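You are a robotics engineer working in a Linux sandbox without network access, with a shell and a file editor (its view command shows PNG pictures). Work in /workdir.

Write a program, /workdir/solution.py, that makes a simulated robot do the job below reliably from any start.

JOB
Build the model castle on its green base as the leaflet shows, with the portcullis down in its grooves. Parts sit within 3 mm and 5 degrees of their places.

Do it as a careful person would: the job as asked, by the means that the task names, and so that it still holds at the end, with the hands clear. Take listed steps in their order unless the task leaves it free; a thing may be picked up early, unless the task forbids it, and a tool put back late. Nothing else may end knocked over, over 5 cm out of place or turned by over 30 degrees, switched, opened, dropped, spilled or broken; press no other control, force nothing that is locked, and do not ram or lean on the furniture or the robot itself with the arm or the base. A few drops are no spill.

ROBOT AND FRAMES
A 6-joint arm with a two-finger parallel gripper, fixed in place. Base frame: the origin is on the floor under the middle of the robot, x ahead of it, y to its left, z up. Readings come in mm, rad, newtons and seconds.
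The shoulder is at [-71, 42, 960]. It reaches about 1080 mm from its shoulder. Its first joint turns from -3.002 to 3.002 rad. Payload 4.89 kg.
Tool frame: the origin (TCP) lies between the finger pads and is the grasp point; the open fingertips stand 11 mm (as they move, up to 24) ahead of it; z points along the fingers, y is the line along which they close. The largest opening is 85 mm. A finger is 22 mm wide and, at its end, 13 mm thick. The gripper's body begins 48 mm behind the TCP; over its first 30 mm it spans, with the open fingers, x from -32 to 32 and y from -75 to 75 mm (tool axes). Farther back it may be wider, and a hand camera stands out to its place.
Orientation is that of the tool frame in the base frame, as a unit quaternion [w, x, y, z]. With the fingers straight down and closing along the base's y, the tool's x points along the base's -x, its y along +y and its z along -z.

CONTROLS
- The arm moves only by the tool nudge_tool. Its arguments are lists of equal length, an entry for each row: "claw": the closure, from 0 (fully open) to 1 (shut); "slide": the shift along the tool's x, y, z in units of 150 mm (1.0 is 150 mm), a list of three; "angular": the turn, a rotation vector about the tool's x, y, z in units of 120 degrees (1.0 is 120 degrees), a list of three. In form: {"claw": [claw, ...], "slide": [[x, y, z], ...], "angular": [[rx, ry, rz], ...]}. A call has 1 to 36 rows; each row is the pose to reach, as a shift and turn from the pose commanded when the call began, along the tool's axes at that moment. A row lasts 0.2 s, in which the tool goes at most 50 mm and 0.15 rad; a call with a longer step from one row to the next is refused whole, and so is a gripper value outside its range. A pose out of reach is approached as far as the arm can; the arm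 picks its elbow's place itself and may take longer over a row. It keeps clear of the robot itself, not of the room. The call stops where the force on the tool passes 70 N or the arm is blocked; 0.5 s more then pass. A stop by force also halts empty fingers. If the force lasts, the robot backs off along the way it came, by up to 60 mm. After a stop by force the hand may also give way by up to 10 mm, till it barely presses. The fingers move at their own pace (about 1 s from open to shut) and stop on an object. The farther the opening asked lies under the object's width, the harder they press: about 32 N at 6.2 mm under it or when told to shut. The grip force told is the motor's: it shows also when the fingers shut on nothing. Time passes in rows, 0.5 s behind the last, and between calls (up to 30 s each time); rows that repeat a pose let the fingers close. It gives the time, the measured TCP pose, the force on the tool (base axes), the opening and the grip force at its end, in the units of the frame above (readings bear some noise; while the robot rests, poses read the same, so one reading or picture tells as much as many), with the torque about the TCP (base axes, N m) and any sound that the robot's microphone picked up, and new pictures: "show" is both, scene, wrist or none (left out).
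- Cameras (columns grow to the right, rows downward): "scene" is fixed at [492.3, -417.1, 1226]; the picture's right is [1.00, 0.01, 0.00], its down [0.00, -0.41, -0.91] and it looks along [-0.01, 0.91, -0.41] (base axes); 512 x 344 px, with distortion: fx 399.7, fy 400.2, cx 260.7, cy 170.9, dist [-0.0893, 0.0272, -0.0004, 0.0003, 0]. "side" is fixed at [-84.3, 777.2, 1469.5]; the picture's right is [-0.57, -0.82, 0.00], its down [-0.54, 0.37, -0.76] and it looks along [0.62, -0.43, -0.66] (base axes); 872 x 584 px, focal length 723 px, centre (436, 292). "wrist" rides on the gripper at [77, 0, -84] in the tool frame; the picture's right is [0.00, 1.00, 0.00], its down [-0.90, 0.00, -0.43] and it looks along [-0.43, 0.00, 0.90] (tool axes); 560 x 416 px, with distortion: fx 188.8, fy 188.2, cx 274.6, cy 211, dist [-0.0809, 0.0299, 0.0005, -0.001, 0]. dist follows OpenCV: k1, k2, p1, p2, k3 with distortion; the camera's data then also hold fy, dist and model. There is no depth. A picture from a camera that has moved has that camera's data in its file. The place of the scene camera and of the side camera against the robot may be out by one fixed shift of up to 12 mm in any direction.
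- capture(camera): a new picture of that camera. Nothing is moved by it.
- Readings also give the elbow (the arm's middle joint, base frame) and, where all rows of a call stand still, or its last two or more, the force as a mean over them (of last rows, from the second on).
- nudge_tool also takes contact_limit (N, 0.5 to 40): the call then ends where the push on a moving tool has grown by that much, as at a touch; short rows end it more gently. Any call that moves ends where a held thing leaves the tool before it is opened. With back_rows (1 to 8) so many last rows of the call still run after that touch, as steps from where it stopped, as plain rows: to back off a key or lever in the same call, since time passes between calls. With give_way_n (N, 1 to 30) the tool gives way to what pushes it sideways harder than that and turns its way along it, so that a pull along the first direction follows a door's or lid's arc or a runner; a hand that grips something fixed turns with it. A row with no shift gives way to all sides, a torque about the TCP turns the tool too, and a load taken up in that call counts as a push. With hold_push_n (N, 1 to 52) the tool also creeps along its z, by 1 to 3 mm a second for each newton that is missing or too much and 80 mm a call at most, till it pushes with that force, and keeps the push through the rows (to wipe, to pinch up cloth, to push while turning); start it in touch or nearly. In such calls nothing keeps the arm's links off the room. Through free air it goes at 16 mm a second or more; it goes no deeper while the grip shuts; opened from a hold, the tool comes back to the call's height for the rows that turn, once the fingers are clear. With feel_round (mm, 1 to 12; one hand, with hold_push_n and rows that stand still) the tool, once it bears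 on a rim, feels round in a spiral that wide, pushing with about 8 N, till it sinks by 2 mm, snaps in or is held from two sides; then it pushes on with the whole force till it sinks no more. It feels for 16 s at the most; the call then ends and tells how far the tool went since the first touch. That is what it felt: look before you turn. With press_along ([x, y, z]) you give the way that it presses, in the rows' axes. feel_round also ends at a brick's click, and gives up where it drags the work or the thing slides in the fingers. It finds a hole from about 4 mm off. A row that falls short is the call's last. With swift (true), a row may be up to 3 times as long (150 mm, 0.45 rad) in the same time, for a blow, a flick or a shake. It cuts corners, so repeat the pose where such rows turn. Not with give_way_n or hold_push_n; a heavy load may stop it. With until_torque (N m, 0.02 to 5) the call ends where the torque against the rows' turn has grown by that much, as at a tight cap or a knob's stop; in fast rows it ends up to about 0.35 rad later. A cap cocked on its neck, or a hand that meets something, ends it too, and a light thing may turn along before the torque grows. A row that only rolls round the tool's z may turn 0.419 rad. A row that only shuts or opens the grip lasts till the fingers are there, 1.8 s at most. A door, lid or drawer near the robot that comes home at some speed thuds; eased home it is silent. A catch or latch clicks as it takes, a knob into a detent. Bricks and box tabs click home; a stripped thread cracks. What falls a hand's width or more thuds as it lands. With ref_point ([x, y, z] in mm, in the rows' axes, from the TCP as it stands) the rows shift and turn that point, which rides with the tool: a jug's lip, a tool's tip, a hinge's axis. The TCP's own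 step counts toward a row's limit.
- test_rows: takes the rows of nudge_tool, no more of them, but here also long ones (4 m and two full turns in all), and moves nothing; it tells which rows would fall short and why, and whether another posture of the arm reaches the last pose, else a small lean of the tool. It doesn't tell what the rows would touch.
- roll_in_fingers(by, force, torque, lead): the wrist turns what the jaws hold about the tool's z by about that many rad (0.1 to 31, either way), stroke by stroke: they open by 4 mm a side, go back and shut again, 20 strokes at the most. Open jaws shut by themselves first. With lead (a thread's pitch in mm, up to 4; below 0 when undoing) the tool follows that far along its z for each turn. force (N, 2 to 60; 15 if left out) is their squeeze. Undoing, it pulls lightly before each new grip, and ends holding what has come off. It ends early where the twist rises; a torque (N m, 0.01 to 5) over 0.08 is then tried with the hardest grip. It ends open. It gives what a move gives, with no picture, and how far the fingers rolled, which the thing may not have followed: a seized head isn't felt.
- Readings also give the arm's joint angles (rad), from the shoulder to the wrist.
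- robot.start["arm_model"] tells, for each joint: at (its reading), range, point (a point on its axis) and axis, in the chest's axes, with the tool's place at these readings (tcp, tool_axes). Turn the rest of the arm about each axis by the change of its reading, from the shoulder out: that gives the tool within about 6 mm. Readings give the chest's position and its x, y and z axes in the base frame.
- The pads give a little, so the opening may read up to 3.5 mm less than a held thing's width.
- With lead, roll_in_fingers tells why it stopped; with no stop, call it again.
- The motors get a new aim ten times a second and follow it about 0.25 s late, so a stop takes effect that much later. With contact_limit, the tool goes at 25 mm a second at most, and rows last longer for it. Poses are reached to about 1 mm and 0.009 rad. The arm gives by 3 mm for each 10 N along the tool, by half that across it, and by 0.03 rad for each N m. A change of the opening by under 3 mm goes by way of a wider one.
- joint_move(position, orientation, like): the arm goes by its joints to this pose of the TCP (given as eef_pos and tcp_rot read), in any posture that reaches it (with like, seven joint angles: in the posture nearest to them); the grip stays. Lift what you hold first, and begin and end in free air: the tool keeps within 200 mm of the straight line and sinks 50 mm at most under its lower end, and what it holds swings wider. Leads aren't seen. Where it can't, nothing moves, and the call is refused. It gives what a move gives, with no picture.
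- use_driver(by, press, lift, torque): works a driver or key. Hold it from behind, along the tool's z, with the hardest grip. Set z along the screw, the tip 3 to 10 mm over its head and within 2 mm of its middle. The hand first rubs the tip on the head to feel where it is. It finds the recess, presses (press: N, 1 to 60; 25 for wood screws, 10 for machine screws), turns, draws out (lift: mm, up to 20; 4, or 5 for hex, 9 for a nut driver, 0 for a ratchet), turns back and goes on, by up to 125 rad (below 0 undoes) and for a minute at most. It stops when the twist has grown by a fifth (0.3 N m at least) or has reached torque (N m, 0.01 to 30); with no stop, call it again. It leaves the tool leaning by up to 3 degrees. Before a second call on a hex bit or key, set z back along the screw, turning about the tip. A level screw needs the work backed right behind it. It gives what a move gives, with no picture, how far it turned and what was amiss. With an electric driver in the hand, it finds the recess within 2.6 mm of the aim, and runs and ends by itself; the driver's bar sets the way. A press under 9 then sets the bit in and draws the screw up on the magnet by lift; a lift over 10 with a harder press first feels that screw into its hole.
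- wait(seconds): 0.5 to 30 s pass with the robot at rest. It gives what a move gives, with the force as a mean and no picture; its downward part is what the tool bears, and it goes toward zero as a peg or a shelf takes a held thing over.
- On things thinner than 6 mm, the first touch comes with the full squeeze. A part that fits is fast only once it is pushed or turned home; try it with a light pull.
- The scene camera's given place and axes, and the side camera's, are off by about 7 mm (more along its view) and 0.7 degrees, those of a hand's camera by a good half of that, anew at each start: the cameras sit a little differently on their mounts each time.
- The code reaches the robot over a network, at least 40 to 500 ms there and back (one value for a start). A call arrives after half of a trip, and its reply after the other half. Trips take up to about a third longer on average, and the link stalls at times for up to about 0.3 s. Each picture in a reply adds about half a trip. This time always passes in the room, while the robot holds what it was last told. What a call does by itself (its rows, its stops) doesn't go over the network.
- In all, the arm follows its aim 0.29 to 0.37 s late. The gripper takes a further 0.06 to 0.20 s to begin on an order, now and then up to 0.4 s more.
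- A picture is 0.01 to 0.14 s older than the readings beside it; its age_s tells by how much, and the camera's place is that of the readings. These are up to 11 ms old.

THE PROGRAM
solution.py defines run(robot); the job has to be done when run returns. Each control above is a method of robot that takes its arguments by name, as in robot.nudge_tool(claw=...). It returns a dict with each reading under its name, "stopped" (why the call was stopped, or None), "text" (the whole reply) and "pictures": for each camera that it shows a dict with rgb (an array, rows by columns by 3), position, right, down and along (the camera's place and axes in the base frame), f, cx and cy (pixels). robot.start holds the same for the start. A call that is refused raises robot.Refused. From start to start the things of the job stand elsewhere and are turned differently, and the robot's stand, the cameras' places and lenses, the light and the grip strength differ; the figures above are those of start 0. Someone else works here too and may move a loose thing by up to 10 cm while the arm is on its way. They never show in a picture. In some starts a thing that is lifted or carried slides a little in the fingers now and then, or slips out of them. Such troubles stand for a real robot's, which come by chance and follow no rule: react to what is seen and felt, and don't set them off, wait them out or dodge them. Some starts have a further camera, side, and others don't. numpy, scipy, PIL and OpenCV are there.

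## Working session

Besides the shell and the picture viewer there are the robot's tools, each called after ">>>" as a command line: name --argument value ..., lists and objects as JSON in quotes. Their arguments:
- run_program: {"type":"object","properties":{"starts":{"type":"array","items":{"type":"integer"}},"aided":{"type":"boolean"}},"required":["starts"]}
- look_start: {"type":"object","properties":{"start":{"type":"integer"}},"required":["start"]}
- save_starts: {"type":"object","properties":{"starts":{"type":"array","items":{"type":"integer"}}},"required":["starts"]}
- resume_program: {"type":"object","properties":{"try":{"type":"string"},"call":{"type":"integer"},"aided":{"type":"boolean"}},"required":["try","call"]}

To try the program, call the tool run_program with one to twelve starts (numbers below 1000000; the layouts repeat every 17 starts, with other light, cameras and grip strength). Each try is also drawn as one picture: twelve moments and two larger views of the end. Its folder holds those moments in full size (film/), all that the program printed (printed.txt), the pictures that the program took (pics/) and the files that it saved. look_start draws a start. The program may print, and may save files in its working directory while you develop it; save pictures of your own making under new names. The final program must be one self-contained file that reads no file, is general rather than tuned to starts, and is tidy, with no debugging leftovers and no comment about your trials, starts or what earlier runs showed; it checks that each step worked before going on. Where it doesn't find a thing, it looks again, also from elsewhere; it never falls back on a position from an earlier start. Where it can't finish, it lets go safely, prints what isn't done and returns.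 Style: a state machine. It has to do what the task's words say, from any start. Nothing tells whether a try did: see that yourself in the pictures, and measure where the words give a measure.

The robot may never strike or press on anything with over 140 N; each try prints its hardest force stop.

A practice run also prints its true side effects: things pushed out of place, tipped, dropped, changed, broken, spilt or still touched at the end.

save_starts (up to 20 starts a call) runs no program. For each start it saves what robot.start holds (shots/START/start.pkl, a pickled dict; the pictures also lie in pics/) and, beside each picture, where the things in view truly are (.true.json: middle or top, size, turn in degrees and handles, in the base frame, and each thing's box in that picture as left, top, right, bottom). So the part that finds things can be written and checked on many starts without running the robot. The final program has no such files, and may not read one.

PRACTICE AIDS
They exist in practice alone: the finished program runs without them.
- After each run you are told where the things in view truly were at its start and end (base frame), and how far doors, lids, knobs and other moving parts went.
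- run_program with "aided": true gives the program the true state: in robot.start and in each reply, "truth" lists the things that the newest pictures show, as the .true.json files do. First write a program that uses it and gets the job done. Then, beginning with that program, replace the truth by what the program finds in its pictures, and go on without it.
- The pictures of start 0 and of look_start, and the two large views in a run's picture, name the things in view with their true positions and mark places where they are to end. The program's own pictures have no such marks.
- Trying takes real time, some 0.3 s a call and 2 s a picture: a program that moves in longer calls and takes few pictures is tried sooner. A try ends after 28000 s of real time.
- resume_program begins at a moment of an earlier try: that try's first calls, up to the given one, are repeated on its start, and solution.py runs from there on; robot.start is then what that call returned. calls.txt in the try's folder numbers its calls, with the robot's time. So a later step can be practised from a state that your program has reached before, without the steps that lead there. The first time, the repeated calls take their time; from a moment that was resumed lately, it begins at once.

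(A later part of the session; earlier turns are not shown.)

```bash
cd /workdir/dev; cat src/35_chart.py src/40_arm.py src/45_hand.py src/50_base.py
```

```text
# ---------------------------------------------------------------- charts of the table

class Chart:
    """A level grid over the table, laid out along the axes of a frame; pictures are mapped onto it."""

    def __init__(self, frame, low, high, step):
        self.step = step
        self.origin = frame @ upright(*low, 0)
        self.size = tuple(int((b - a) / step) + 1 for a, b in zip(low, high))

    def places(self, cells, height=0.0):
        cells = np.asarray(cells, float)
        heights = np.zeros_like(cells[..., :1]) + np.expand_dims(height, -1)
        return apply(self.origin, np.concatenate([cells * self.step, heights], -1))

    def cells(self, points):
        return apply(inverse(self.origin), points)[..., :2] / self.step

    def all_cells(self):
        return np.dstack(np.meshgrid(np.arange(self.size[0]), np.arange(self.size[1])))

    def flatten(self, view, image, height):
        """An image of the view mapped onto the level at this height, and where the view shows that level."""
        plane = inverse(view.pose) @ self.origin @ upright(0, 0, height)
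        homography = plane[:3, [0, 1, 3]] * [self.step, self.step, 1]
        pixels = cv2.initUndistortRectifyMap(view.matrix, view.distortion, np.linalg.inv(homography), np.eye(3),
                                             self.size, cv2.CV_32FC2)[0]
        shown = cv2.remap(view.clear, pixels, None, cv2.INTER_NEAREST)
        depth = np.add.outer(np.arange(self.size[1]) * homography[2, 1], np.arange(self.size[0]) * homography[2, 0])
        shown *= depth + homography[2, 2] > 20
        return cv2.remap(image, pixels, None, cv2.INTER_LINEAR, borderMode=cv2.BORDER_REPLICATE), shown


def relief(chart, things):
    """The height of the things over each cell of the chart."""
    heights = np.zeros(chart.size[::-1], np.float32)
    for thing in things:
        cells = chart.cells(thing.corners)
        (left, top), (right, bottom) = np.clip([cells.min(0), cells.max(0) + 2], 0, chart.size).astype(int)
        crop = heights[top:bottom, left:right]
        x, y = np.meshgrid(np.arange(left, right) * chart.step, np.arange(top, bottom) * chart.step)
        for solid in thing.shape.solids if x.size else ():
            a, b, c, d = (solid.planes @ inverse(thing.pose) @ chart.origin).T[..., None, None]
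            c = np.where(np.abs(c) < 1e-4, 1e-4, c)
            z = -(a * x + b * y + d) / c
            upper, lower = np.where(c > 0, z, 1e6).min(0), np.where(c < 0, z, -1e6).max(0)
            crop[:] = np.maximum(crop, np.where(upper >= lower, upper, 0))
    return heights


def distance_to(mask, chart):
    """How far each cell of the chart is from the mask."""
    return np.minimum(cv2.distanceTransform(np.uint8(~mask), cv2.DIST_L2, 5), 500) * chart.step


def edge_plane(chart, views, height):
    """The edges on which the views agree at one height: a vector at twice the angle of each edge's normal."""
    total = np.zeros((*chart.size[::-1], 3), np.float32)
    for view in views:
        tones, shown = chart.flatten(view, view.tones, height)
        left, top, width, depth = cv2.boundingRect(shown.astype(np.uint8))
        if min(width, depth) < 8:
            continue
        crop = np.s_[top:top + depth, left:left + width]
        dx, dy = (cv2.Sobel(tones[crop], -1, *order, scale=1 / 8) for order in ((1, 0), (0, 1)))
        xx, yy, xy = (cv2.transform(a * b, np.ones((1, 3))) for a, b in ((dx, dx), (dy, dy), (dx, dy)))
        energy = xx + yy
        column, row = chart.cells(view.eye)
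        aside = np.add.outer((np.arange(top, top + depth, dtype=np.float32) - np.float32(row)) ** 2,
                             (np.arange(left, left + width, dtype=np.float32) - np.float32(column)) ** 2)
        above = float(max(view.eye[2] - chart.origin[2, 3] - height, 30) / chart.step)
        weight = shown[crop] / (1 + (aside / above ** 2) ** 2)
        scale = weight / (0.6 * energy + 0.6 * cv2.blur(energy, (7, 7)) + 0.022 ** 2)
        total[crop] += cv2.merge([(xx - yy) * scale, 2 * xy * scale, weight])
    return total[..., :2] / (total[..., 2:] + 0.5)


def filled_plane(chart, views, height):
    """How surely the level at this height is taken up: few of the views see bare table through it."""
    maps = [chart.flatten(view, view.free, height) for view in views]
    bare = sum(free * shown for free, shown in maps) / (sum(shown for _, shown in maps) + 0.5)
    return np.clip(1.25 - 2.5 * bare, 0, 1)


def paper_plane(chart, views, height):
    """How many of the views see something colourless, such as paper, through the level at this height."""
    tints = [blur(view.tones[..., 1:], 1.0) - np.float32([0.02, 0.05]) for view in views]
    maps = [chart.flatten(view, np.clip(2.5 - 12.5 * np.hypot(tint[..., 0], 0.7 * tint[..., 1]), 0, 1), height)
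            for view, tint in zip(views, tints)]
    return sum(white * shown for white, shown in maps) / (sum(shown for _, shown in maps) + 0.5)


def carved_plane(chart, views, height):
    """Where the level at this height may be taken up: hardly any view sees bare table through it."""
    return sum(np.multiply(*chart.flatten(view, view.free, height)) for view in views) < 1.3


def surfaces(chart, views):
    """For each level (a step of the chart apart) and cell: how well the views' grain agrees, and how bare it looks."""
    images, planes = [cv2.merge([grain(view) * (1 - view.free), grain(view) ** 2, view.free]) for view in views], []
    for height in np.arange(0, 110, chart.step):
        maps = [chart.flatten(view, image, height) for view, image in zip(views, images)]
        count, square = (sum(image[..., 0] ** k * shown for image, shown in maps) for k in (0, 2))
        total, power, bare = cv2.split(sum(image * shown[..., None] for image, shown in maps))
        agreement = blur(total ** 2 - square, 1.5) / blur(np.maximum(count - 1, 1) * power + 1, 1.5)
        planes.append((agreement, (bare + 0.3) / (count + 0.3)))
    return np.array(planes).swapaxes(0, 1)


# ---------------------------------------------------------------- the arm

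FIRST_AXIS = np.array([60.0, 0.0, 960.0])  # where the arm's first two axes meet
UPPER_ARM, FOREARM, WRIST_ASIDE, WRIST_LINK, WRIST_TO_TCP = 425.0, 392.0, 133.3, 100.0, 242.0
MAX_STRETCH, MAX_ROLL, MAX_LEAN = 807.0, 2.92, 56 * DEG
LINK_SKIN = 56 * np.array([(r * math.cos(a), r * math.sin(a), -math.sqrt(1 - r * r))
                           for r, count in ((0, 1), (0.7, 8), (1, 12)) for a in np.arange(count) * 2 * math.pi / count])
FULL_OPENING = 85.0


def downward(position, yaw, lean=(0, 0, 0)):
    """The tool's pose with its fingers down and its x axis along yaw, leaned by a rotation vector."""
    c, s = math.cos(yaw), math.sin(yaw)
    return pose(position, rotation(lean) @ np.array([[c, s, 0], [s, -c, 0], [0, 0, -1]]))


def yaw_and_lean(tool):
    lean = turn_onto(-UP, tool[:3, 2])
    ahead = rotation(-lean) @ tool[:3, 0]
    return math.atan2(ahead[1], ahead[0]), lean


class Posture:
    """How the arm stands for a pose of the tool: its stretch, and the angles of its first and last joints."""

    def __init__(self, tool):
        self.wrist = tool[:3, 3] - WRIST_TO_TCP * tool[:3, 2] - FIRST_AXIS
        x, y, _ = self.wrist
        self.swing = math.atan2(y, x) - math.asin(min(1.0, WRIST_ASIDE / math.hypot(x, y)))
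        self.aside = np.array([-math.sin(self.swing), math.cos(self.swing), 0])
        link = unit(np.cross(tool[:3, 2], self.aside))
        self.bend = self.wrist - WRIST_LINK * link
        self.stretch = float(np.linalg.norm(self.bend - WRIST_ASIDE * self.aside))
        self.roll = math.atan2(link @ tool[:3, 1], -link @ tool[:3, 0])
        self.is_possible = 250 < self.stretch < MAX_STRETCH and abs(self.roll) < MAX_ROLL

    def underside(self):
        """Points over the lower half of the wrist and the forearm."""
        end = self.bend - WRIST_ASIDE * self.aside
        along = min(UPPER_ARM, (UPPER_ARM ** 2 - FOREARM ** 2 + self.stretch ** 2) / (2 * self.stretch))
        elbow = unit(end) * along + np.cross(unit(end), self.aside) * math.sqrt(UPPER_ARM ** 2 - along ** 2)
        middles = [np.linspace(a, b, count, endpoint=False)
                   for a, b, count in ((self.wrist, self.bend, 2), (self.bend, end, 3), (end, elbow, 7))]
        return (FIRST_AXIS + np.vstack(middles)[:, None] + LINK_SKIN).reshape(-1, 3)


def reachable(tool):
    return Posture(tool).is_possible


def within_reach(tool):
    """The pose, drawn in toward the robot till the arm reaches it."""
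    while Posture(tool).stretch > MAX_STRETCH - 7 and gap(tool, pose(FIRST_AXIS)) > 400:
        tool = shifted(tool, -4 * unit((tool[:3, 3] - FIRST_AXIS) * LEVEL))
    return tool


def between(start, end, stride=45.0):
    """Poses from start to end, a row apart; the hand turns the way that its last joint allows."""
    (yaw, lean), (end_yaw, end_lean) = yaw_and_lean(start), yaw_and_lean(end)
    first, last = Posture(start), Posture(end)
    turn = (last.swing - last.roll) - (first.swing - first.roll)
    turn += wrap(end_yaw - yaw - turn)
    shift = end[:3, 3] - start[:3, 3]
    count = max(1, math.ceil(np.linalg.norm(shift) / stride), math.ceil(math.hypot(turn, *(end_lean - lean)) / 0.135))
    return [downward(start[:3, 3] + shift * t, yaw + turn * t, lean + (end_lean - lean) * t)
            for t in np.arange(1, count + 1) / count]


def angle_between(p, q):
    return float(np.linalg.norm(rotation_vector(p[:3, :3].T @ q[:3, :3])))


def corner(before, here, after):
    """How far a pose lies off the line between its neighbours."""
    return float(np.linalg.norm(np.cross(here[:3, 3] - before[:3, 3], unit(after[:3, 3] - before[:3, 3]))))


def claw_for(opening):
    return float(np.clip(1 - opening / FULL_OPENING, 0, 1))


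class Arm:
    """The arm and its gripper. Moves are reckoned from the measured pose, so errors don't add up."""

    def __init__(self, robot):
        self.robot, self.claw = robot, 0.0
        self.note(robot.start)

    def note(self, reply):
        w, x, y, z = reply["tcp_rot"]
        self.pose = pose(reply["eef_pos"], Rotation.from_quat([x, y, z, w]).as_matrix())
        self.force, self.opening, self.squeeze = np.array(reply["ft_force"]), reply["grip_width"], reply["grasp_force"]
        self.stopped, self.reply = reply["stopped"], reply

    def send(self, poses, **options):
        """One call that takes the tool through these poses; turns finer than the readings are left out."""
        steps = [inverse(self.pose) @ p for p in poses]
        turns = np.array([rotation_vector(step[:3, :3]) for step in steps])
        turns *= np.abs(turns).max() > 0.22 * DEG
        self.note(self.robot.nudge_tool(claw=[self.claw] * len(steps), slide=[(s[:3, 3] / 150).tolist() for s in steps],
                                        angular=(turns / (120 * DEG)).tolist(), **{"show": "none", **options}))

    def move(self, *goals, stride=45.0, rest=0, **options):
        """Goes through the goals in straight lines, and returns whether nothing stopped it."""
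        fine, poses = [self.pose], [self.pose]
        for goal in goals:
            fine += between(fine[-1], goal, stride)
        for here, ahead in zip(fine[1:], fine[2:] + [None]):
            if ahead is None or len(between(poses[-1], ahead, stride)) > 1 or corner(poses[-1], here, ahead) > 2:
                poses.append(here)
        poses = poses[1:] + poses[-1:] * rest
        while poses:
            count = next((i for i, p in enumerate(poses) if i == 34 or angle_between(self.pose, p) > 2.8), len(poses))
            if count < len(poses) and len(poses) - count <= rest:
                count -= 2
            self.send(poses[:count], **{**options, **({"show": "none"} if count < len(poses) else {})})
            poses = poses[count:]
            if self.stopped:
                return False
        return True

    def miss(self, goal, point=(0, 0, 0)):
        """How far a point that rides with the tool still has to go."""
        return apply(goal, point) - apply(self.pose, point)

    def settle(self, goal, within=0.6, point=(0, 0, 0), tries=6, **options):
        """Creeps up on the goal, and returns whether nothing stopped it."""
        for _ in range(tries):
            miss, askew = self.miss(goal, point), angle_between(goal, self.pose) > 0.5 * DEG
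            if np.linalg.norm(miss * [1, 1, 0.5]) < within and not askew:
                break
            if not self.move(shifted(goal, -0.1 * miss) if askew else shifted(self.pose, 0.9 * miss), **options):
                return False
        return True

    def set_opening(self, width):
        self.claw = claw_for(width)
        self.send([self.pose] * 2)


# ---------------------------------------------------------------- the hand and its camera

MAT_COLOUR = (-0.16, -0.19)


def tip_ahead(opening):
    """How far the fingertips stand ahead of the TCP."""
    return math.sqrt(57.5 ** 2 - (opening / 2 - 5.7) ** 2) - 33


def mirrored(blocks):
    return [(half, np.array(profile, float) * [side, 1]) for half, profile in blocks for side in (1, -1)]


def outer_links(opening):
    """The links that drive the fingers, as blocks like those of hand_blocks."""
    face, tip = opening / 2, tip_ahead(opening)
    swing = 0.58 - math.asin((face - 5.7) / 57.5)
    y, z = 37.6 + 31.7 * math.cos(swing), -83.5 + 31.7 * math.sin(swing)
    return mirrored([(11, [(face + 20, tip - 51), (face + 31, tip - 47), (y, z + 4), (y, z - 7), (30, -90)])])


def hand_blocks(opening):
    """The hand as convex blocks, each a half width along the tool's x and a profile in its y and z."""
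    face, tip = opening / 2, tip_ahead(opening)
    pad = [(face, tip), (face + 13, tip), (face + 13, tip - 38), (face, tip - 38)]
    finger = np.add((face, tip), [(5, -22), (14, -22), (31, -46), (31, -57), (2, -50)])
    inner_link = [(face + 2, tip - 39), (face + 14, tip - 41), (20, -80), (6, -76)]
    palm = np.array([(-24.0, -56), (24, -56), (43, -80), (43, -150), (-43, -150), (-43, -80)])
    return mirrored([(11, pad), (13.5, finger), (19.5, inner_link)]) + outer_links(opening) + [(32, palm)]


@lru_cache
def hand_skin(opening):
    """Points over the hand, its camera and the arm's last link, in the tool's frame."""
    points = list(product((-64, -50, 50, 68, 85, 102), (-18, 0, 18), (-72, -95, -118)))
    points += [(50 * math.cos(a), 50 * math.sin(a), z) for a in np.arange(12) * math.pi / 6 for z in (-140, -175, -210)]
    tip, inner, outer = tip_ahead(opening), opening / 2 + 14, opening / 2 + 36
    front = tip - 27 - 0.22 * opening
    knuckles = mirrored([(5, [(inner, front), (outer, front), (outer, tip - 57), (inner, tip - 57)])])
    for half, profile in hand_blocks(opening) + knuckles:
        outline = np.vstack([profile] + [along_line(a, b, 6)[0] for a, b in zip(profile, np.roll(profile, 1, 0))])
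        points += [(x, y, z) for x in np.linspace(-half, half, 5 if half > 5 else 3) for y, z in outline if z > -115]
    return np.array(points, float)


def bareness(tones, colours):
    """How surely each pixel shows a bare surface: smooth, and of one of these colours."""
    tones = blur(tones, 1.1)
    miss = np.full(tones.shape[:2], 9, np.float32)
    for colour in colours:
        miss = np.minimum(miss, np.hypot(tones[..., 1] - colour[0], 0.7 * (tones[..., 2] - colour[1])))
    ripple = np.sqrt(blur((tones[..., 0] - blur(tones[..., 0], 1.5)) ** 2, 1.5))
    return np.clip((0.13 - miss) / 0.05, 0, 1) * np.clip((0.03 - ripple) / 0.018, 0, 1)


class Camera:
    """The hand camera. Its mount is known roughly at first, and exactly once it is calibrated."""

    def __init__(self, arm):
        self.arm, self.white, self.bare = arm, np.zeros(3, np.float32), []
        self.nominal = self.mount = inverse(arm.pose) @ View(arm.reply["pictures"]["wrist"]).pose

    def view(self, reply):
        """The hand camera's picture in a reply, with the hand masked out."""
        view = View(reply["pictures"]["wrist"])
        view.tool = pose(reply["eef_pos"], view.pose[:3, :3] @ self.nominal[:3, :3].T)
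        view.pose = view.tool @ self.mount
        for half, profile in hand_blocks(reply["grip_width"]) + outer_links(FULL_OPENING):
            profile = np.maximum(profile, [-99, -100])
            outline = np.vstack([profile + (np.roll(profile, 1, 0) - profile) * t for t in (0, 0.33, 0.67)])
            pixels = view.project(apply(view.tool, [(x, y, z) for x in (-half, 0, half) for y, z in outline]))
            fill_hull(view.clear, np.clip(pixels, -2000, 2000), 0)
        view.tones -= self.white
        view.free = bareness(view.tones, self.bare)
        margin = 17 if self.mount is self.nominal else 7
        view.clear = cv2.erode(view.clear, np.ones((margin, margin), np.uint8))
        return view

    def learn_colours(self, views, base):
        """Takes the base's pegs as white, and the colour round the base as the table's."""
        def colour(points):
            pixels = [view.project(apply(base.pose, points)) for view in views]
            return np.median(np.vstack([sample(v.tones, p)[v.shows(p)] for v, p in zip(views, pixels)]), axis=0)
        white = colour([(x + d, y, PLATE + 7) for x in (-85, 85) for y in (-60, 60) for d in (-2, 0, 2)])
        table = colour([(x, y, 0) for x in range(-200, 201, 8) for y in range(-90, 180, 8) if abs(x) > 140 or y > 115])
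        self.white, self.bare = self.white + white, [(table - white)[1:], MAT_COLOUR]

    def look(self, *goals, **options):
        """Moves through the goals (or stays), and takes a picture at rest."""
        if not self.arm.move(*(goals or [self.arm.pose]), rest=2, show="wrist", **options):
            self.arm.move(self.arm.pose, rest=1, show="wrist")
        return self.view(self.arm.reply)


IN_HAND = np.array([1.0, 0.5, 0.15, 0.01, 0.025, 0.012])  # freedom of a held part, in the tool's axes
SLID_IN_HAND = np.array([2.5, 0.7, 4, 0.015, 0.2, 0.03])


def ledges(view):
    """The picture's level edges, freed of light and shade."""
    tones = blur(view.tones * np.float32([1, 0.5, 0.5]), 0.7)
    rise = cv2.blur(np.linalg.norm(np.gradient(tones, axis=0), axis=2), (3, 1))
    rise /= blur(rise, 3) + 0.012
    return rise - blur(rise, 2.5)


class Load:
    """A part in the fingers. It rides with the hand camera, so it looks the same for as long as it doesn't slide."""

    def __init__(self, arm, part, view):
        self.arm, self.shape, self.width, self.squeeze = arm, part.shape, arm.opening, arm.squeeze
        self.gripped = self.in_hand = inverse(view.tool) @ part.pose
        outline = np.zeros_like(view.clear)
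        for solid in part.shape.solids:
            fill_hull(outline, np.round(view.project(apply(part.pose, solid.corners))), 1)
        masks = cv2.erode(outline, np.ones((5, 5))), cv2.dilate(cv2.erode(outline, np.ones((1, 3))), np.ones((5, 1)))
        self.pixels = [np.argwhere(mask * view.clear > 0)[:, ::-1] for mask in masks]
        self.patterns = [sample(image, pixels) for image, pixels in zip((grain(view), ledges(view)), self.pixels)]

    @property
    def part(self):
        return Thing(self.shape, self.arm.pose @ self.in_hand)

    @property
    def foot(self):
        return self.in_hand[:3, 3]

    @property
    def grip(self):
        return Grip(inverse(self.in_hand), self.width)

    @property
    def is_gone(self):
        return self.arm.opening < self.width - min(3.5, 0.6 * self.width)

    def likeness(self, view):
        """How well the part's pattern matches where it was, and at best higher or lower in the picture."""
        if len(self.pixels[0]) < 250:
            return 1.0, 0.0
        shifts, match = np.arange(-20, 21), 0
        for image, pixels, before in zip((grain(view), ledges(view)), self.pixels, self.patterns):
            now = sample(image, pixels + np.outer(shifts, [0, 1])[:, None])
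            match = match + unit(now - now.mean(1, keepdims=True)) @ unit(before - before.mean()) / 2
        return match[abs(shifts) < 2].max(), match[abs(shifts) > 1].max()

    def track(self, view, others):
        """Refits the part to the view, and returns whether it is still held as it was gripped."""
        held, slid = (Thing(self.shape, view.tool @ self.gripped) for _ in range(2))
        frame, (here, elsewhere) = view.tool[:3, :3], self.likeness(view)
        agreement = fit(held, [view], others, IN_HAND, frame, NARROW)
        firm = self.arm.squeeze > 0.6 * self.squeeze and here > max(elsewhere, 0.12)
        if not firm or here < 0.25:
            starts = [shifted(turned(slid.pose, frame[:, 1] * turn, view.tool[:3, 3]), -UP * drop)
                      for drop in (0, -6, 3, 6, 10, 14, 19) for turn in (0, -0.15, 0.15)]
            firm &= best_fit(slid, starts, [view], others, freedom=SLID_IN_HAND, frame=frame) < agreement + 0.1
        self.in_hand = inverse(view.tool) @ (held if firm else slid).pose
        log("  in hand" if firm else "  SLID", f"{agreement:.2f}", (self.in_hand - self.gripped)[:3, 3].round(1), (rotation_vector((self.in_hand @ inverse(self.gripped))[:3, :3]) / DEG).round(1), self.arm.squeeze, f"like {here:.2f} {elsewhere:.2f}")
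        return firm


# ---------------------------------------------------------------- finding the base, and calibrating on it

TABLE_GUESS = 740.0


def greenness(tones):
    return 0.25 * tones[..., 2] - 0.8 * tones[..., 1]


def find_base(views, around, span, step):
    """The pose at which the lawn's pattern best matches the views, and the match (1 is perfect)."""
    chart = Chart(upright(*around), (-span - 170,) * 2, (span + 170,) * 2, step)
    window = Chart(np.eye(4), (-170, -170), (170, 170), step)
    maps = [chart.flatten(view, view.tones, PLATE) for view in views]
    green = sum((greenness(tones) - np.median(greenness(view.tones))) * shown
                for (tones, shown), view in zip(maps, views))
    green = np.clip(green / (sum(shown for _, shown in maps) + 1e-3), 0.05, 0.4)
    best = None, -1.0
    for yaw in np.arange(-180, 180, 1.5 * step) * DEG:
        x, y, _ = (window.places(window.all_cells()) @ rotation(UP * yaw)).transpose(2, 0, 1)
        lawn = (abs(x) < 115) & (abs(y) < 90) & ((abs(x) > 85) | (abs(y) > 60)) & ((abs(x) > 16) | (y > 0))
        area = (abs(x) < 135) & (abs(y) < 110)
        pattern = ((lawn - lawn[area].mean()) * area).astype(np.float32)
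        match = cv2.matchTemplate(green, pattern / np.linalg.norm(pattern), cv2.TM_CCORR)
        total, square = (cv2.matchTemplate(image, np.float32(area), cv2.TM_CCORR) for image in (green, green ** 2))
        spread = np.sqrt(np.maximum(square - total ** 2 / area.sum(), 0) + 1e-3 * area.sum())
        _, score, _, cell = cv2.minMaxLoc(match / spread)
        if score > best[1]:
            best = upright(*(chart.places(cell) + [170, 170, 0]), yaw), score
    return best


def texture(tones, shown, scale):
    """The pattern at one scale, freed of shadows; at coarse scales that of the lawn."""
    def mean(image, sigma):
        return blur(image * shown, sigma) / (blur(shown, sigma) + 1e-3)
    plain = greenness(tones) if scale > 2.5 else tones[..., 0]
    pattern = mean(plain, scale) - mean(plain, 3 * scale)
    return pattern / np.sqrt(mean(pattern ** 2, 10) + 1e-5)


def calibrate(camera, views, base):
    """Adjusts the camera's mount and the base's height till the lawn and yard look the same in all views.

    Returns how alike they then look (1 is perfect).
    """
    likeness = 0.0
    for scale in (6, 6, 4, 4, 3, 3, 2, 2, 1.4, 1.4, 1, 1, 1):
        chart = Chart(base.pose, (-112, -87), (112, 87), 1.0)
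        points = chart.places(chart.all_cells(), PLATE)
        flat = clearance(BASE.table, apply(inverse(base.pose), points.reshape(-1, 3)) + 4 * UP) > 3.9
        flat = cv2.erode(np.float32(flat.reshape(points.shape[:2])), np.ones((5, 5), np.uint8))
        maps = [chart.flatten(view, view.tones, PLATE) for view in views]
        images = np.array([texture(tones, shown, scale) for tones, shown in maps])
        weights = np.array([cv2.erode(shown, np.ones((7, 7), np.uint8)) * flat for _, shown in maps])
        shares = weights / (weights.sum(0) + 1e-3)
        mean = (images * shares).sum(0)
        dy, dx = ((np.gradient(images, axis=axis) * shares).sum(0) for axis in (1, 2))
        rise = np.dstack([dx, dy, 0 * dx]) @ base.pose[:3, :3].T
        jacobian = []
        for view in views:
            ray, axes = points - view.eye, view.pose[:3, :3]
            across = rise - UP * ((rise * ray).sum(-1) / ray[..., 2])[..., None]
            jacobian.append(np.dstack([across @ axes, np.cross(ray, across) @ axes / 200, -across[..., 2]]))
        jacobian = np.array(jacobian)
        jacobian -= (jacobian * shares[..., None]).sum(0)
        rows = (jacobian * weights[..., None]).reshape(-1, 7)
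        step = np.linalg.solve(rows.T @ rows + 20 / scale ** 2 * np.eye(7), rows.T @ (images - mean).ravel())
        camera.mount = camera.mount @ pose(step[:3], rotation(step[3:6] / 200))
        base.pose = shifted(base.pose, UP * step[6])
        for view in views:
            view.pose = view.tool @ camera.mount
        likeness = float((mean ** 2 * weights).sum() / (images ** 2 * weights).sum())
    return likeness
```

```bash
cd /workdir/dev; cat src/55_find.py src/60_scene.py
```

```text
# ---------------------------------------------------------------- finding parts

# For each material: its chroma (with the pegs as white) and how far it may be from that.
COLOURS = {"pale": (0.02, 0.03, 0.13), "slate": (0.05, 0.06, 0.14), "stone": (0.10, 0.12, 0.18),
           "wood": (0.36, 0.42, 0.25), "dark": (0.45, 0.33, 0.25), "brown": (0.58, 0.26, 0.25),
           "red": (1.4, 0.25, 0.95), "blue": (-0.6, -0.7, 0.5), "gold": (0.2, 0.3, 1.5), "lawn": (-0.1, 0.6, 0.6)}


def faces_seen(thing, view, others):
    """The pixels of the thing's skin, and which of them the view shows."""
    points, normals = thing.skin, thing.shape.skin_normal @ thing.pose[:3, :3].T
    facing = (unit(view.eye - points) * normals).sum(1) > 0.3
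    return view.project(points), facing & in_sight(view, points + 0.5 * normals, [thing, *others])


def colour_match(thing, views, others=()):
    """How much of the thing's visible surface has its colour, in warmer or cooler light; each material counts."""
    wanted = np.array([COLOURS[m] for m in thing.shape.skin_material])
    warmths = np.array([-0.2, -0.1, 0, 0.1])[:, None, None]
    seen, right = np.zeros(len(wanted)), np.zeros((len(warmths), len(wanted)))
    for view in views:
        pixels, shown = faces_seen(thing, view, others)
        chroma = np.mean([sample(view.tones, pixels + d) for d in product((-0.7, 0.7), repeat=2)], 0)[:, 1:]
        seen += shown
        right += shown * (np.linalg.norm(chroma - warmths - wanted[:, :2], axis=2) < wanted[:, 2])
    groups = [thing.shape.skin_material == m for m in set(thing.shape.skin_material)]
    return float(sum(right[:, g].sum(1) / math.sqrt(seen[g].sum() + 1) for g in groups).max()
                 / (sum(seen[g].sum() / math.sqrt(seen[g].sum() + 1) for g in groups) + 1))


def bare_share(thing, views, others=()):
    """How much of the thing's visible surface looks like bare table."""
    bare = [sample(view.free, pixels)[shown] for view in views for pixels, shown in [faces_seen(thing, view, others)]]
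    return float(sum(part.sum() for part in bare) / (sum(map(len, bare)) + 15))


def best_views(thing, views, count=5):
    """The nearest views that show most of the thing."""
    points = thing.skin[::7]
    shown = [view for view in views if view.shows(view.project(points)).mean() > 0.6]
    return sorted(shown, key=lambda view: np.linalg.norm(view.eye - thing.middle))[:count]


def template(shape, rest):
    """What a resting shape should leave on the charts: (kind of plane, height, points, values) for each."""
    points, ways, weights = shape.edges(apply(inverse(rest), (0.1, 0.2, 5000)))
    points, ways = apply(rest, points), ways @ rest[:3, :3].T
    weights = weights * np.hypot(ways[:, 0], ways[:, 1]) ** 2 * np.where(points[:, 2] < 1.5, 0.25, 1)
    heights = (np.round(points[:, 2] / 3) * 3).astype(int)
    levels = sorted(set(heights), key=lambda h: -weights[heights == h].sum())[:3]
    values = -weights * np.exp(2j * np.arctan2(ways[:, 1], ways[:, 0])) / weights[np.isin(heights, levels)].sum()
    terms = [(edge_plane, h, points[heights == h], values[heights == h]) for h in levels]
    span = np.arange(-shape.reach - 35, shape.reach + 35, 2.0)
    for height in (6, 6 * round(apply(rest, shape.corners)[:, 2].max() * 0.11)):
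        grid = np.array([(x, y, height) for x in span for y in span])
        distance = clearance(shape.hull, apply(inverse(rest), grid))
        inside, ring = distance < -0.5, (distance > 4) & (distance < 10)
        values = 0.2 * (inside / max(inside.sum(), 1) - ring / max(ring.sum(), 1))
        terms.append((filled_plane, height, grid[inside | ring], values[inside | ring]))
    return terms


class Scan:
    """Scores every place and turn of a shape against what several views show of the table."""

    def __init__(self, chart, views):
        self.chart, self.views, self.spectra = chart, views, {}
        self.size = tuple(next_fast_len(n + 40) for n in chart.size[::-1])

    def spectrum(self, kind, height):
        if (kind, height) not in self.spectra:
            plane = blur(kind(self.chart, self.views, height), 0.7)
            plane = plane if plane.ndim == 2 else plane[..., 0] + np.complex64(1j) * plane[..., 1]
            self.spectra[kind, height] = fft2(plane, self.size)
        return self.spectra[kind, height]

    def peaks(self, terms, yaws, count, allowed, apart=16):
        """The poses at which a template scores best, with their scores."""
        best, best_yaw = np.zeros((2, *allowed.shape), np.float32)
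        for yaw in yaws:
            spectrum = 0
            for kind, height, points, values in terms:
                cells = np.round(apply(upright(0, 0, 0, yaw), points)[:, :2] / self.chart.step).astype(int)
                kernel = np.zeros(self.size, np.complex64)
                np.add.at(kernel, (cells[:, 1], cells[:, 0]), values * np.exp(2j * yaw * (kind is edge_plane)))
                spectrum = spectrum + self.spectrum(kind, height) * fft2(kernel).conj()
            score = ifft2(spectrum).real[:best.shape[0], :best.shape[1]] * allowed
            best_yaw[score > best] = yaw
            best = np.maximum(best, score)
        found = []
        for _ in range(count):
            _, score, _, cell = cv2.minMaxLoc(best)
            found.append((upright(*self.chart.places(cell), heading(self.chart.origin) + best_yaw[cell[::-1]]), score))
            cv2.circle(best, cell, round(apart / self.chart.step), 0, -1)
        return found

    def leaflets(self):
        """The leaflets behind the chart's middle, found by the whole line of their foot or by its right end."""
        boards, allowed = [], self.chart.all_cells()[..., 1] > 0.5 * self.chart.size[1]
        for length, count in ((446, 3), (190, 8)):
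            points = np.array([(x, y, 0.0) for x in range(-length, 25, 2) for y in range(-10, 13, 2)])
            beyond, y = abs(points[:, 0] + 211) - 211, points[:, 1]
            zones = [(beyond < 0) & (y > 0), (beyond < 0) & (y < 0),
                     (abs(beyond + 12) < 12) & (y > 0), (beyond > 2) & (y > 0)]
            values = sum(sign * zone / zone.sum() for sign, zone in zip((0.3, -0.3, 0.2, -0.2), zones))
            terms = [(kind, 0, points, values) for kind in (filled_plane, paper_plane)]
            peaks = self.peaks(terms, np.arange(-14, 15) * DEG, count, allowed, apart=40)
            boards += [Thing(LEAFLET, place) for place, _ in peaks]
        agreement = {board: fit(board, self.views, widths=(4, 3, 2, 1)) for board in boards}
        for board in (board for board in boards if 0.5 < agreement[board] < 0.7):
            starts = [board.pose @ upright(x, 0, 0) for x in (0, -60, -40, -20, 20, 40, 60)]
            agreement[board] = best_fit(board, starts, self.views, widths=(4, 3, 2, 1))
        found = []
        for board in sorted(boards, key=agreement.get, reverse=True):
            log("leaflet", apply(inverse(self.chart.origin), board.pose[:3, 3]).round(), round(agreement[board], 2), quiet=True)
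            if agreement[board] > 0.68 and all(gap(board.pose, other.pose) > 400 for other in found):
                found.append(board)
        return found

    def parts(self, shape, count, known, rests=(np.eye(4),), level=0.0):
        """Up to count things of this shape, apart from the known things, that rest in one of these ways on a level."""
        heights = relief(self.chart, known)
        allowed = (distance_to(heights > level + 1, self.chart) > 6) & (heights > level - 1)
        guesses, merits, found = [], {}, []
        for rest in rests if allowed.any() else ():
            terms = [(kind, height + level, points, values) for kind, height, points, values in template(shape, rest)]
            period = shape.turn if tilt(rest) < 0.01 else 2 * math.pi
            yaws = np.linspace(0, period, max(1, round(period * shape.reach / 3.5)), endpoint=False)
            guesses += [(score, Thing(shape, shifted(place @ rest, UP * level)))
                        for place, score in self.peaks(terms, yaws, 70, allowed)]
        for rank, (score, thing) in enumerate(sorted(guesses, key=lambda pair: -pair[0])):
            if score < 0.2 or (rank > count + 2 and sum(merits[one] > 0.97 for one in found) == count):
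                break
            views = best_views(thing, self.views)
            if fit(thing, views, known) > 0.45 and colour_match(thing, views, known) > 0.4:
                merits[thing] = refit(thing, views, known) + 0.2 * colour_match(thing, views, known) + 0.2 * score
                found = best_apart(merits, 0.88, count, known)
        log("  ", shape.name, [(round(merits[t], 2), t in found) for t in sorted(merits, key=merits.get, reverse=True)[:count + 2]], quiet=True)
        return found

    @cached_property
    def surfaces(self):
        return surfaces(self.chart, self.views)

    def propped(self, shape, known, skyline):
        """Things of this shape that seem to lie on other things or to lean against them."""
        leaflets = distance_to(relief(self.chart, [one for one in known if one.shape is LEAFLET]) > 0, self.chart) < 15
        for start in Tumbler(self, shape, skyline, barred=leaflets).best_poses(40):
            thing = Thing(shape, start)
            views = best_views(thing, self.views)
            if colour_match(thing, views, known) > 0.3:
                agreement = fit(thing, views, known, PROPPED, widths=(3.5, 2.5, 1.5, 0.9))
                log("   propped", apply(inverse(self.chart.origin), thing.middle).round(), round(tilt(thing.pose) / DEG), round(agreement, 2), quiet=True)
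                if agreement > 0.62 and thing.bottom > self.chart.origin[2, 3] - 3:
                    ups = np.array([rest[2, :3] for rest in rests_of(shape)])
                    yield Thing(shape, max((thing.pose @ turn for turn in symmetries(shape)),
                                           key=lambda same: (ups @ same[2, :3]).max()))


class Tumbler:
    """A random search for the poses in which a shape lies anyhow on the known things and matches a scan's surfaces.

    A trial is a row of a rotation vector, the cell under the shape's middle, and a lift; lengths are in cells.
    """

    def __init__(self, scan, shape, skyline, barred):
        self.chart, self.shape, self.chance = scan.chart, shape, np.random.default_rng(0)
        (agreement, bare), step, sparse = scan.surfaces, scan.chart.step, max(1, len(shape.skin) // 160)
        new = np.arange(len(agreement))[:, None, None] * step > cv2.dilate(skyline, np.ones((5, 5))).clip(2) + 3
        self.merit, self.bare = (agreement - 0.35 * blur(agreement.max(0), 1)) * new, bare + 3 * barred
        self.floor = cv2.erode(skyline, np.ones((3, 3))) / step
        self.skin, self.normals = (shape.skin[::sparse] - shape.middle) / step, shape.skin_normal[::sparse]

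    def lay(self, trials):
        """Lays the shape down for each trial; returns how well it then matches, and the level of its middle."""
        axes = rotation(trials[:, :3])
        points = (axes @ self.skin.T).swapaxes(0, 1)
        x, y = (np.clip(points[k] + trials[:, 3 + k, None] + 0.5, 0, self.chart.size[k] - 1).astype(int)
                for k in (0, 1))
        levels = (self.floor[y, x] - points[2]).max(1) + trials[:, 5]
        z = np.clip(points[2] + levels[:, None] + 0.8, 0, len(self.merit) - 1).astype(int)
        upward = np.clip(axes[:, 2] @ self.normals.T + 0.3, 0, 1)
        return (self.merit[z, y, x] * upward - 0.25 * self.bare[z, y, x]).mean(1) - 0.004 * abs(trials[:, 5]), levels

    def select(self, trials, count):
        """The best trials, with no more than a quarter of them from any one neighbourhood."""
        chosen, taken = [], Counter()
        for trial in trials[np.argsort(-self.lay(trials)[0])]:
            near = tuple(trial[3:5] // 30)
            taken[near] += 1
            if taken[near] <= count / 4:
                chosen.append(trial)
        return np.array(chosen[:count])

    def best_poses(self, count, starts=30000):
        """Lays the shape over the likely cells in random ways, and improves the best of these by shrinking steps."""
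        odds = np.maximum((self.merit - self.bare).max(0), 1e-3).ravel() ** 2
        y, x = np.unravel_index(self.chance.choice(len(odds), starts, p=odds / odds.sum()), self.floor.shape)
        rests = self.chance.choice([(0, 0, 0), *FALLS[self.shape]], starts) * DEG
        leans, yaws = self.chance.normal(0, 0.35, (starts, 3)), self.chance.uniform(-math.pi, math.pi, (starts, 1))
        turns = Rotation.from_matrix(rotation(UP * yaws) @ rotation(leans) @ rotation(rests))
        cells = (np.c_[x, y, 0 * x] - turns.apply(self.chance.choice(self.skin, starts))) * LEVEL
        trials = self.select(np.c_[turns.as_rotvec(), cells], 15 * count)
        for size in np.geomspace(5, 1, 90):
            steps = self.chance.normal(0, size, trials.shape) * [*[1.6 / self.shape.reach] * 3, 0.35, 0.35, 0.14]
            trials += steps * (self.lay(trials + steps)[0] > self.lay(trials)[0])[:, None]
        trials = self.select(trials, count)
        return [self.chart.origin @ pose(np.r_[trial[3:5], level] * self.chart.step, rotation(trial[:3]))
                @ pose(-self.shape.middle) for trial, level in zip(trials, self.lay(trials)[1])]


def refit(thing, views, others):
    """Fits a resting thing, also trying the poses that its rows of merlons could be mistaken for."""
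    starts = [thing.pose]
    if thing.shape in (LONG_WALL, SHORT_WALL, LINTEL, PIER):
        starts += [thing.pose @ upright(x, 0, 0) for x in (-13, -6, 6, 13)]
    if thing.shape is PIER:
        starts += [thing.pose @ upright(x, 0, 0, math.pi) for x in (-8, 0, 8)]
    if thing.shape is BATTLEMENT and abs(thing.pose[2, 2]) > 0.5:
        starts += [thing.pose @ upright(0, 0, 0, a * DEG) for a in (15, 30)]
    starts = [start for start in starts if abs(Thing(thing.shape, start).bottom - thing.bottom) < 1]
    return best_fit(thing, starts, views, others)


def rests_of(shape):
    """The poses in which a shape can rest: upright first, then fallen."""
    return [resting(shape, rotation(np.array(turn) * DEG)) for turn in [(0, 0, 0), *FALLS[shape]]]


def support(thing, views, others):
    """Fits the thing, and returns by how many pixels' worth its edges show better than they would by chance."""
    agreement = fit(thing, views, others) - 0.5 * bare_share(thing, views, others)
    return (agreement - 0.5) * sum(edge_profiles(thing, view, others)[2].sum() for view in views)


def rivals(thing):
    """The thing in each way that it could rest on its spot, square to how it seems to rest."""
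    x, y, _ = thing.pose[:3, np.argmin(abs(thing.pose[2, :2]))]
    spot = (*thing.middle[:2], thing.bottom)
    return [Thing(thing.shape, upright(*spot, math.atan2(y, x) + turn * DEG) @ rest)
            for rest in rests_of(thing.shape) for turn in (0, 90, 180, 270)]


def overlap(thing, other):
    """Whether two things would have to reach into each other by more than their pegs."""
    if np.linalg.norm(thing.middle - other.middle) > thing.shape.reach + other.shape.reach:
        return False
    return any(clearance(a.shape.hull, apply(inverse(a.pose) @ b.pose, b.shape.core)).min() < -1.4
               for a, b in ((thing, other), (other, thing)))


def best_apart(merits, least, count, known):
    """Up to count of the best things, with more than the least merit, that are clear of the known and each other."""
    found = []
    for thing in sorted(merits, key=merits.get, reverse=True):
        if merits[thing] > least and len(found) < count and not any(overlap(thing, one) for one in known + found):
            found.append(thing)
    return found


# ---------------------------------------------------------------- what is known of the table

FINDING_ORDER = (CONE, SHORT_DRUM, TURRET, TALL_DRUM, KEEP, PORTCULLIS, BATTLEMENT, ROOF, LINTEL, LONG_WALL, PIER,
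                 SHORT_WALL)
SURE = 75  # the support at which a find counts
UNLIKELY = 0.85  # the share of its support that counts for a part on its head, or propped on other things

ON_PEG = np.array([1.5, 1.5, 0.4, 0.012, 0.012, 0.04])  # freedom of a seated part
OFF_PEG = np.array([2, 2, 2, 0.03, 0.03, 0.05])  # and of one that may not be
# The share of these that is left to thin parts, whose grooves or flat foot hold them in the ways that hardly show.
NO_ROLL = (1, 1, 1, 0.15, 1, 1)
SHARES = {PORTCULLIS: (0.1, 0.1, 1, 0.05, 0.05, 0.05), LINTEL: NO_ROLL, LONG_WALL: NO_ROLL, SHORT_WALL: NO_ROLL}


class Scene:
    """The base with what is built on it, the loose parts, and everything that is to be left alone."""

    def __init__(self, base):
        self.base, self.slots = base, castle_plan()
        self.loose, self.fixed, self.holder = [], [], None
        self.blocked = []  # poses that the tool was kept from reaching
        self.frame = base.pose  # where the base stood at first
        self.chart = Chart(base.pose, (-520, -180), (400, 460), 2.0)
        self.table = base.pose[2, 3]
        self.clutter = np.zeros(self.chart.size[::-1], np.float32)  # heights of things that belong to no model
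        self.table_top = np.zeros(self.chart.size[::-1], np.uint8)

    @property
    def built(self):
        return [slot.part for slot in self.slots if slot.part]

    @property
    def things(self):
        return [self.base, *self.built, *self.loose, *self.fixed]

    def place_of(self, slot):
        """Where a slot's part is to go, given the play of the parts that bear it."""
        bearers = [(under.part.pose, self.base.pose @ under.seat, UP * under.shape.height)
                   for under in slot.on if under.part]
        play = [apply(found, top) - apply(planned, top) for found, planned, top in bearers]
        return shifted(self.base.pose @ slot.seat, sum(play) / max(len(play), 1) * LEVEL)

    def missing(self, shape):
        """How many parts of this shape are neither built in nor found."""
        wanted = sum(slot.shape is shape and not slot.part for slot in self.slots)
        return wanted - sum(part.shape is shape for part in self.loose)

    def find_in_holder(self, scan):
        """Looks for the holder with the portcullis in it."""
        known = self.others(self.holder)
        for both in scan.parts(PORTCULLIS_IN_HOLDER, 1, known):
            holder, part = Thing(HOLDER, both.pose), Thing(PORTCULLIS, shifted(both.pose, UP * HOLDER_FLOOR))
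            if support(Thing(PORTCULLIS, part.pose), best_views(part, scan.views), [holder, *known]) > SURE:
                self.fixed = [thing for thing in self.fixed if thing is not self.holder] + [holder]
                self.holder = holder
                self.loose.append(part)

    def find_standing(self, scan):
        """Looks for all parts as they are laid out."""
        for shape in FINDING_ORDER:
            if shape is PORTCULLIS:
                self.find_in_holder(scan)
            else:
                self.loose += scan.parts(shape, self.missing(shape), self.things)

    def find_fallen(self, scan, shape, guesses):
        """Looks for missing parts of a shape in any pose: at the guesses, on table and base, and on other things."""
        known = self.things
        for level in (0, PLATE):
            guesses = guesses + scan.parts(shape, self.missing(shape) + 1, known, rests_of(shape), level)
        merits = {thing: UNLIKELY if thing.pose[2, 2] < -0.7 else 1.0
                  for guess in guesses for thing in [Thing(shape, guess.pose), *rivals(guess)]}
        merits.update((thing, UNLIKELY) for thing in scan.propped(shape, known, np.maximum(*self.heights(scan.chart))))
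        astray = distance_to(self.table_top > 0, self.chart)
        for thing in merits:
            merits[thing] *= np.interp(sample(astray, self.chart.cells(thing.middle)), (30, 70), (1, 0.5))
            merits[thing] *= support(thing, best_views(thing, scan.views), known)
        log("  confirm", shape.name, [(round(tilt(t.pose) / DEG), *apply(inverse(self.base.pose), t.middle).round().astype(int).tolist(), round(merits[t])) for t in sorted(merits, key=merits.get, reverse=True)[:9]])
        self.loose += best_apart(merits, SURE, self.missing(shape), known)

    def moved(self, views):
        """The loose parts in whose places the views show bare table."""
        near = [part for part in self.loose if min(np.linalg.norm(view.eye - part.middle) for view in views) < 330]
        return [part for part in near if bare_share(part, best_views(part, views), self.others(part)) > 0.45]

    def review(self, scan, sought):
        """Brings the loose parts up to date: the sought one and those that no longer fit are looked for anew."""
        doubtful, moved = [], self.moved(scan.views)
        for part in self.loose:
            views = [view for view in best_views(part, scan.views) if np.linalg.norm(view.eye - part.middle) < 330]
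            trial = Thing(part.shape, part.pose)
            if len(views) > 1 and part not in moved:
                if part is not sought and best_fit(trial, [part.pose], views, self.others(part)) > 0.66:
                    part.pose = trial.pose
                else:
                    doubtful.append(part)
        self.loose = [part for part in self.loose if part not in doubtful + moved]
        if self.missing(PORTCULLIS):
            self.find_in_holder(scan)
        for shape in filter(self.missing, FINDING_ORDER):
            self.find_fallen(scan, shape, [part for part in doubtful if part.shape is shape])
        for part in doubtful:
            if self.missing(part.shape) and not any(overlap(part, other) for other in self.loose):
                self.loose.append(part)

    def map_the_rest(self, views):
        """Maps the part of the table that the kit stands on, and the small things that no model explains."""
        outline = self.chart.cells(np.vstack([thing.corners for thing in [self.base, *self.loose]]))
        fill_hull(self.table_top, outline, 1)
        planes = [carved_plane(self.chart, views, height) for height in range(3, 76, 9)]
        solid = np.cumprod(planes, axis=0, dtype=np.uint8)
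        known = distance_to(relief(self.chart, self.things) > 1, self.chart) < 9
        count, labels, boxes, _ = cv2.connectedComponentsWithStats(
            cv2.morphologyEx(solid[0] * ~known, cv2.MORPH_OPEN, np.ones((4, 4), np.uint8)))
        heights = cv2.dilate(solid.sum(0, dtype=np.float32) * 9, np.ones((3, 3), np.uint8))
        self.clutter[:] = 0
        for label in range(1, count):
            blob = labels == label
            if boxes[label, cv2.CC_STAT_AREA] * self.chart.step ** 2 < 9000 and heights[blob].max() > 20:
                self.clutter[blob] = heights[blob]

    def heights(self, chart, without=None):
        """The height of the known things, and of the clutter, over each cell of a chart."""
        return (relief(chart, [thing for thing in self.things if thing is not without]),
                sample(self.clutter, self.chart.cells(chart.places(chart.all_cells()))))

    def skyline(self, floor=0.0):
        """A function that tells how far points must rise to be over all that is near them, and floor over the table."""
        near = cv2.getStructuringElement(cv2.MORPH_ELLIPSE, (15, 15))
        heights = np.maximum(cv2.dilate(np.maximum(*self.heights(self.chart)), near), floor) + self.table
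        return lambda points: sample(heights, self.chart.cells(points)) - points[:, 2]

    def chart_around(self, place, span, step):
        x, y, _ = apply(inverse(self.chart.origin), place)
        return Chart(self.chart.origin, (x - span, y - span), (x + span, y + span), step)

    def others(self, *things):
        return [thing for thing in self.things if thing not in things]

    def refit_castle(self, views, others=(), **options):
        """Fits the base, with all that is built on it, to the views; returns the agreement."""
        return fit(self.base, views, [*self.loose, *others], riders=self.built, **options)

    def move_castle(self, to):
        motion = to @ inverse(self.base.pose)
        for thing in [self.base, *self.built]:
            thing.pose = motion @ thing.pose

    def uncovered(self):
        """The slots whose parts are built in and have nothing over them."""
        built = [slot for slot in self.slots if slot.part]
        return [slot for slot in built
                if not any(gap(slot.seat, other.seat) < 42 and other.seat[2, 3] > slot.seat[2, 3] for other in built)]

    def is_seated(self, slot, views):
        """Measures a built-in part in the views, and returns whether it sits in its place."""
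        part, others, seat = slot.part, self.others(slot.part), self.base.pose @ slot.seat
        free, share = Thing(part.shape, part.pose), SHARES.get(part.shape, 1)
        starts = [shifted(part.pose, UP * height) for height in (0, 4, 7.5)]
        agreement = best_fit(free, starts, views, others, freedom=OFF_PEG * share, frame=seat[:3, :3])
        off = inverse(seat) @ free.pose
        distance = np.linalg.norm(apply(off, part.shape.middle) - part.shape.middle)
        angle = math.hypot(tilt(off), wrap(heading(off), part.shape.turn) if part.shape.turn else 0)
        seated = agreement > 0.55 + 0.6 * bare_share(free, views, others) and distance < 3 and angle < 5 * DEG
        log("  placed" if seated else "  NOTE off", part.shape.name, round(agreement, 2), ((free.middle - apply(seat, part.shape.middle)) @ self.base.pose[:3, :3]).round(1), round(angle / DEG, 1))
        if seated:
            fit(part, views, others, ON_PEG * share, seat[:3, :3], NARROW)
        else:
            part.pose = free.pose
        return seated
```

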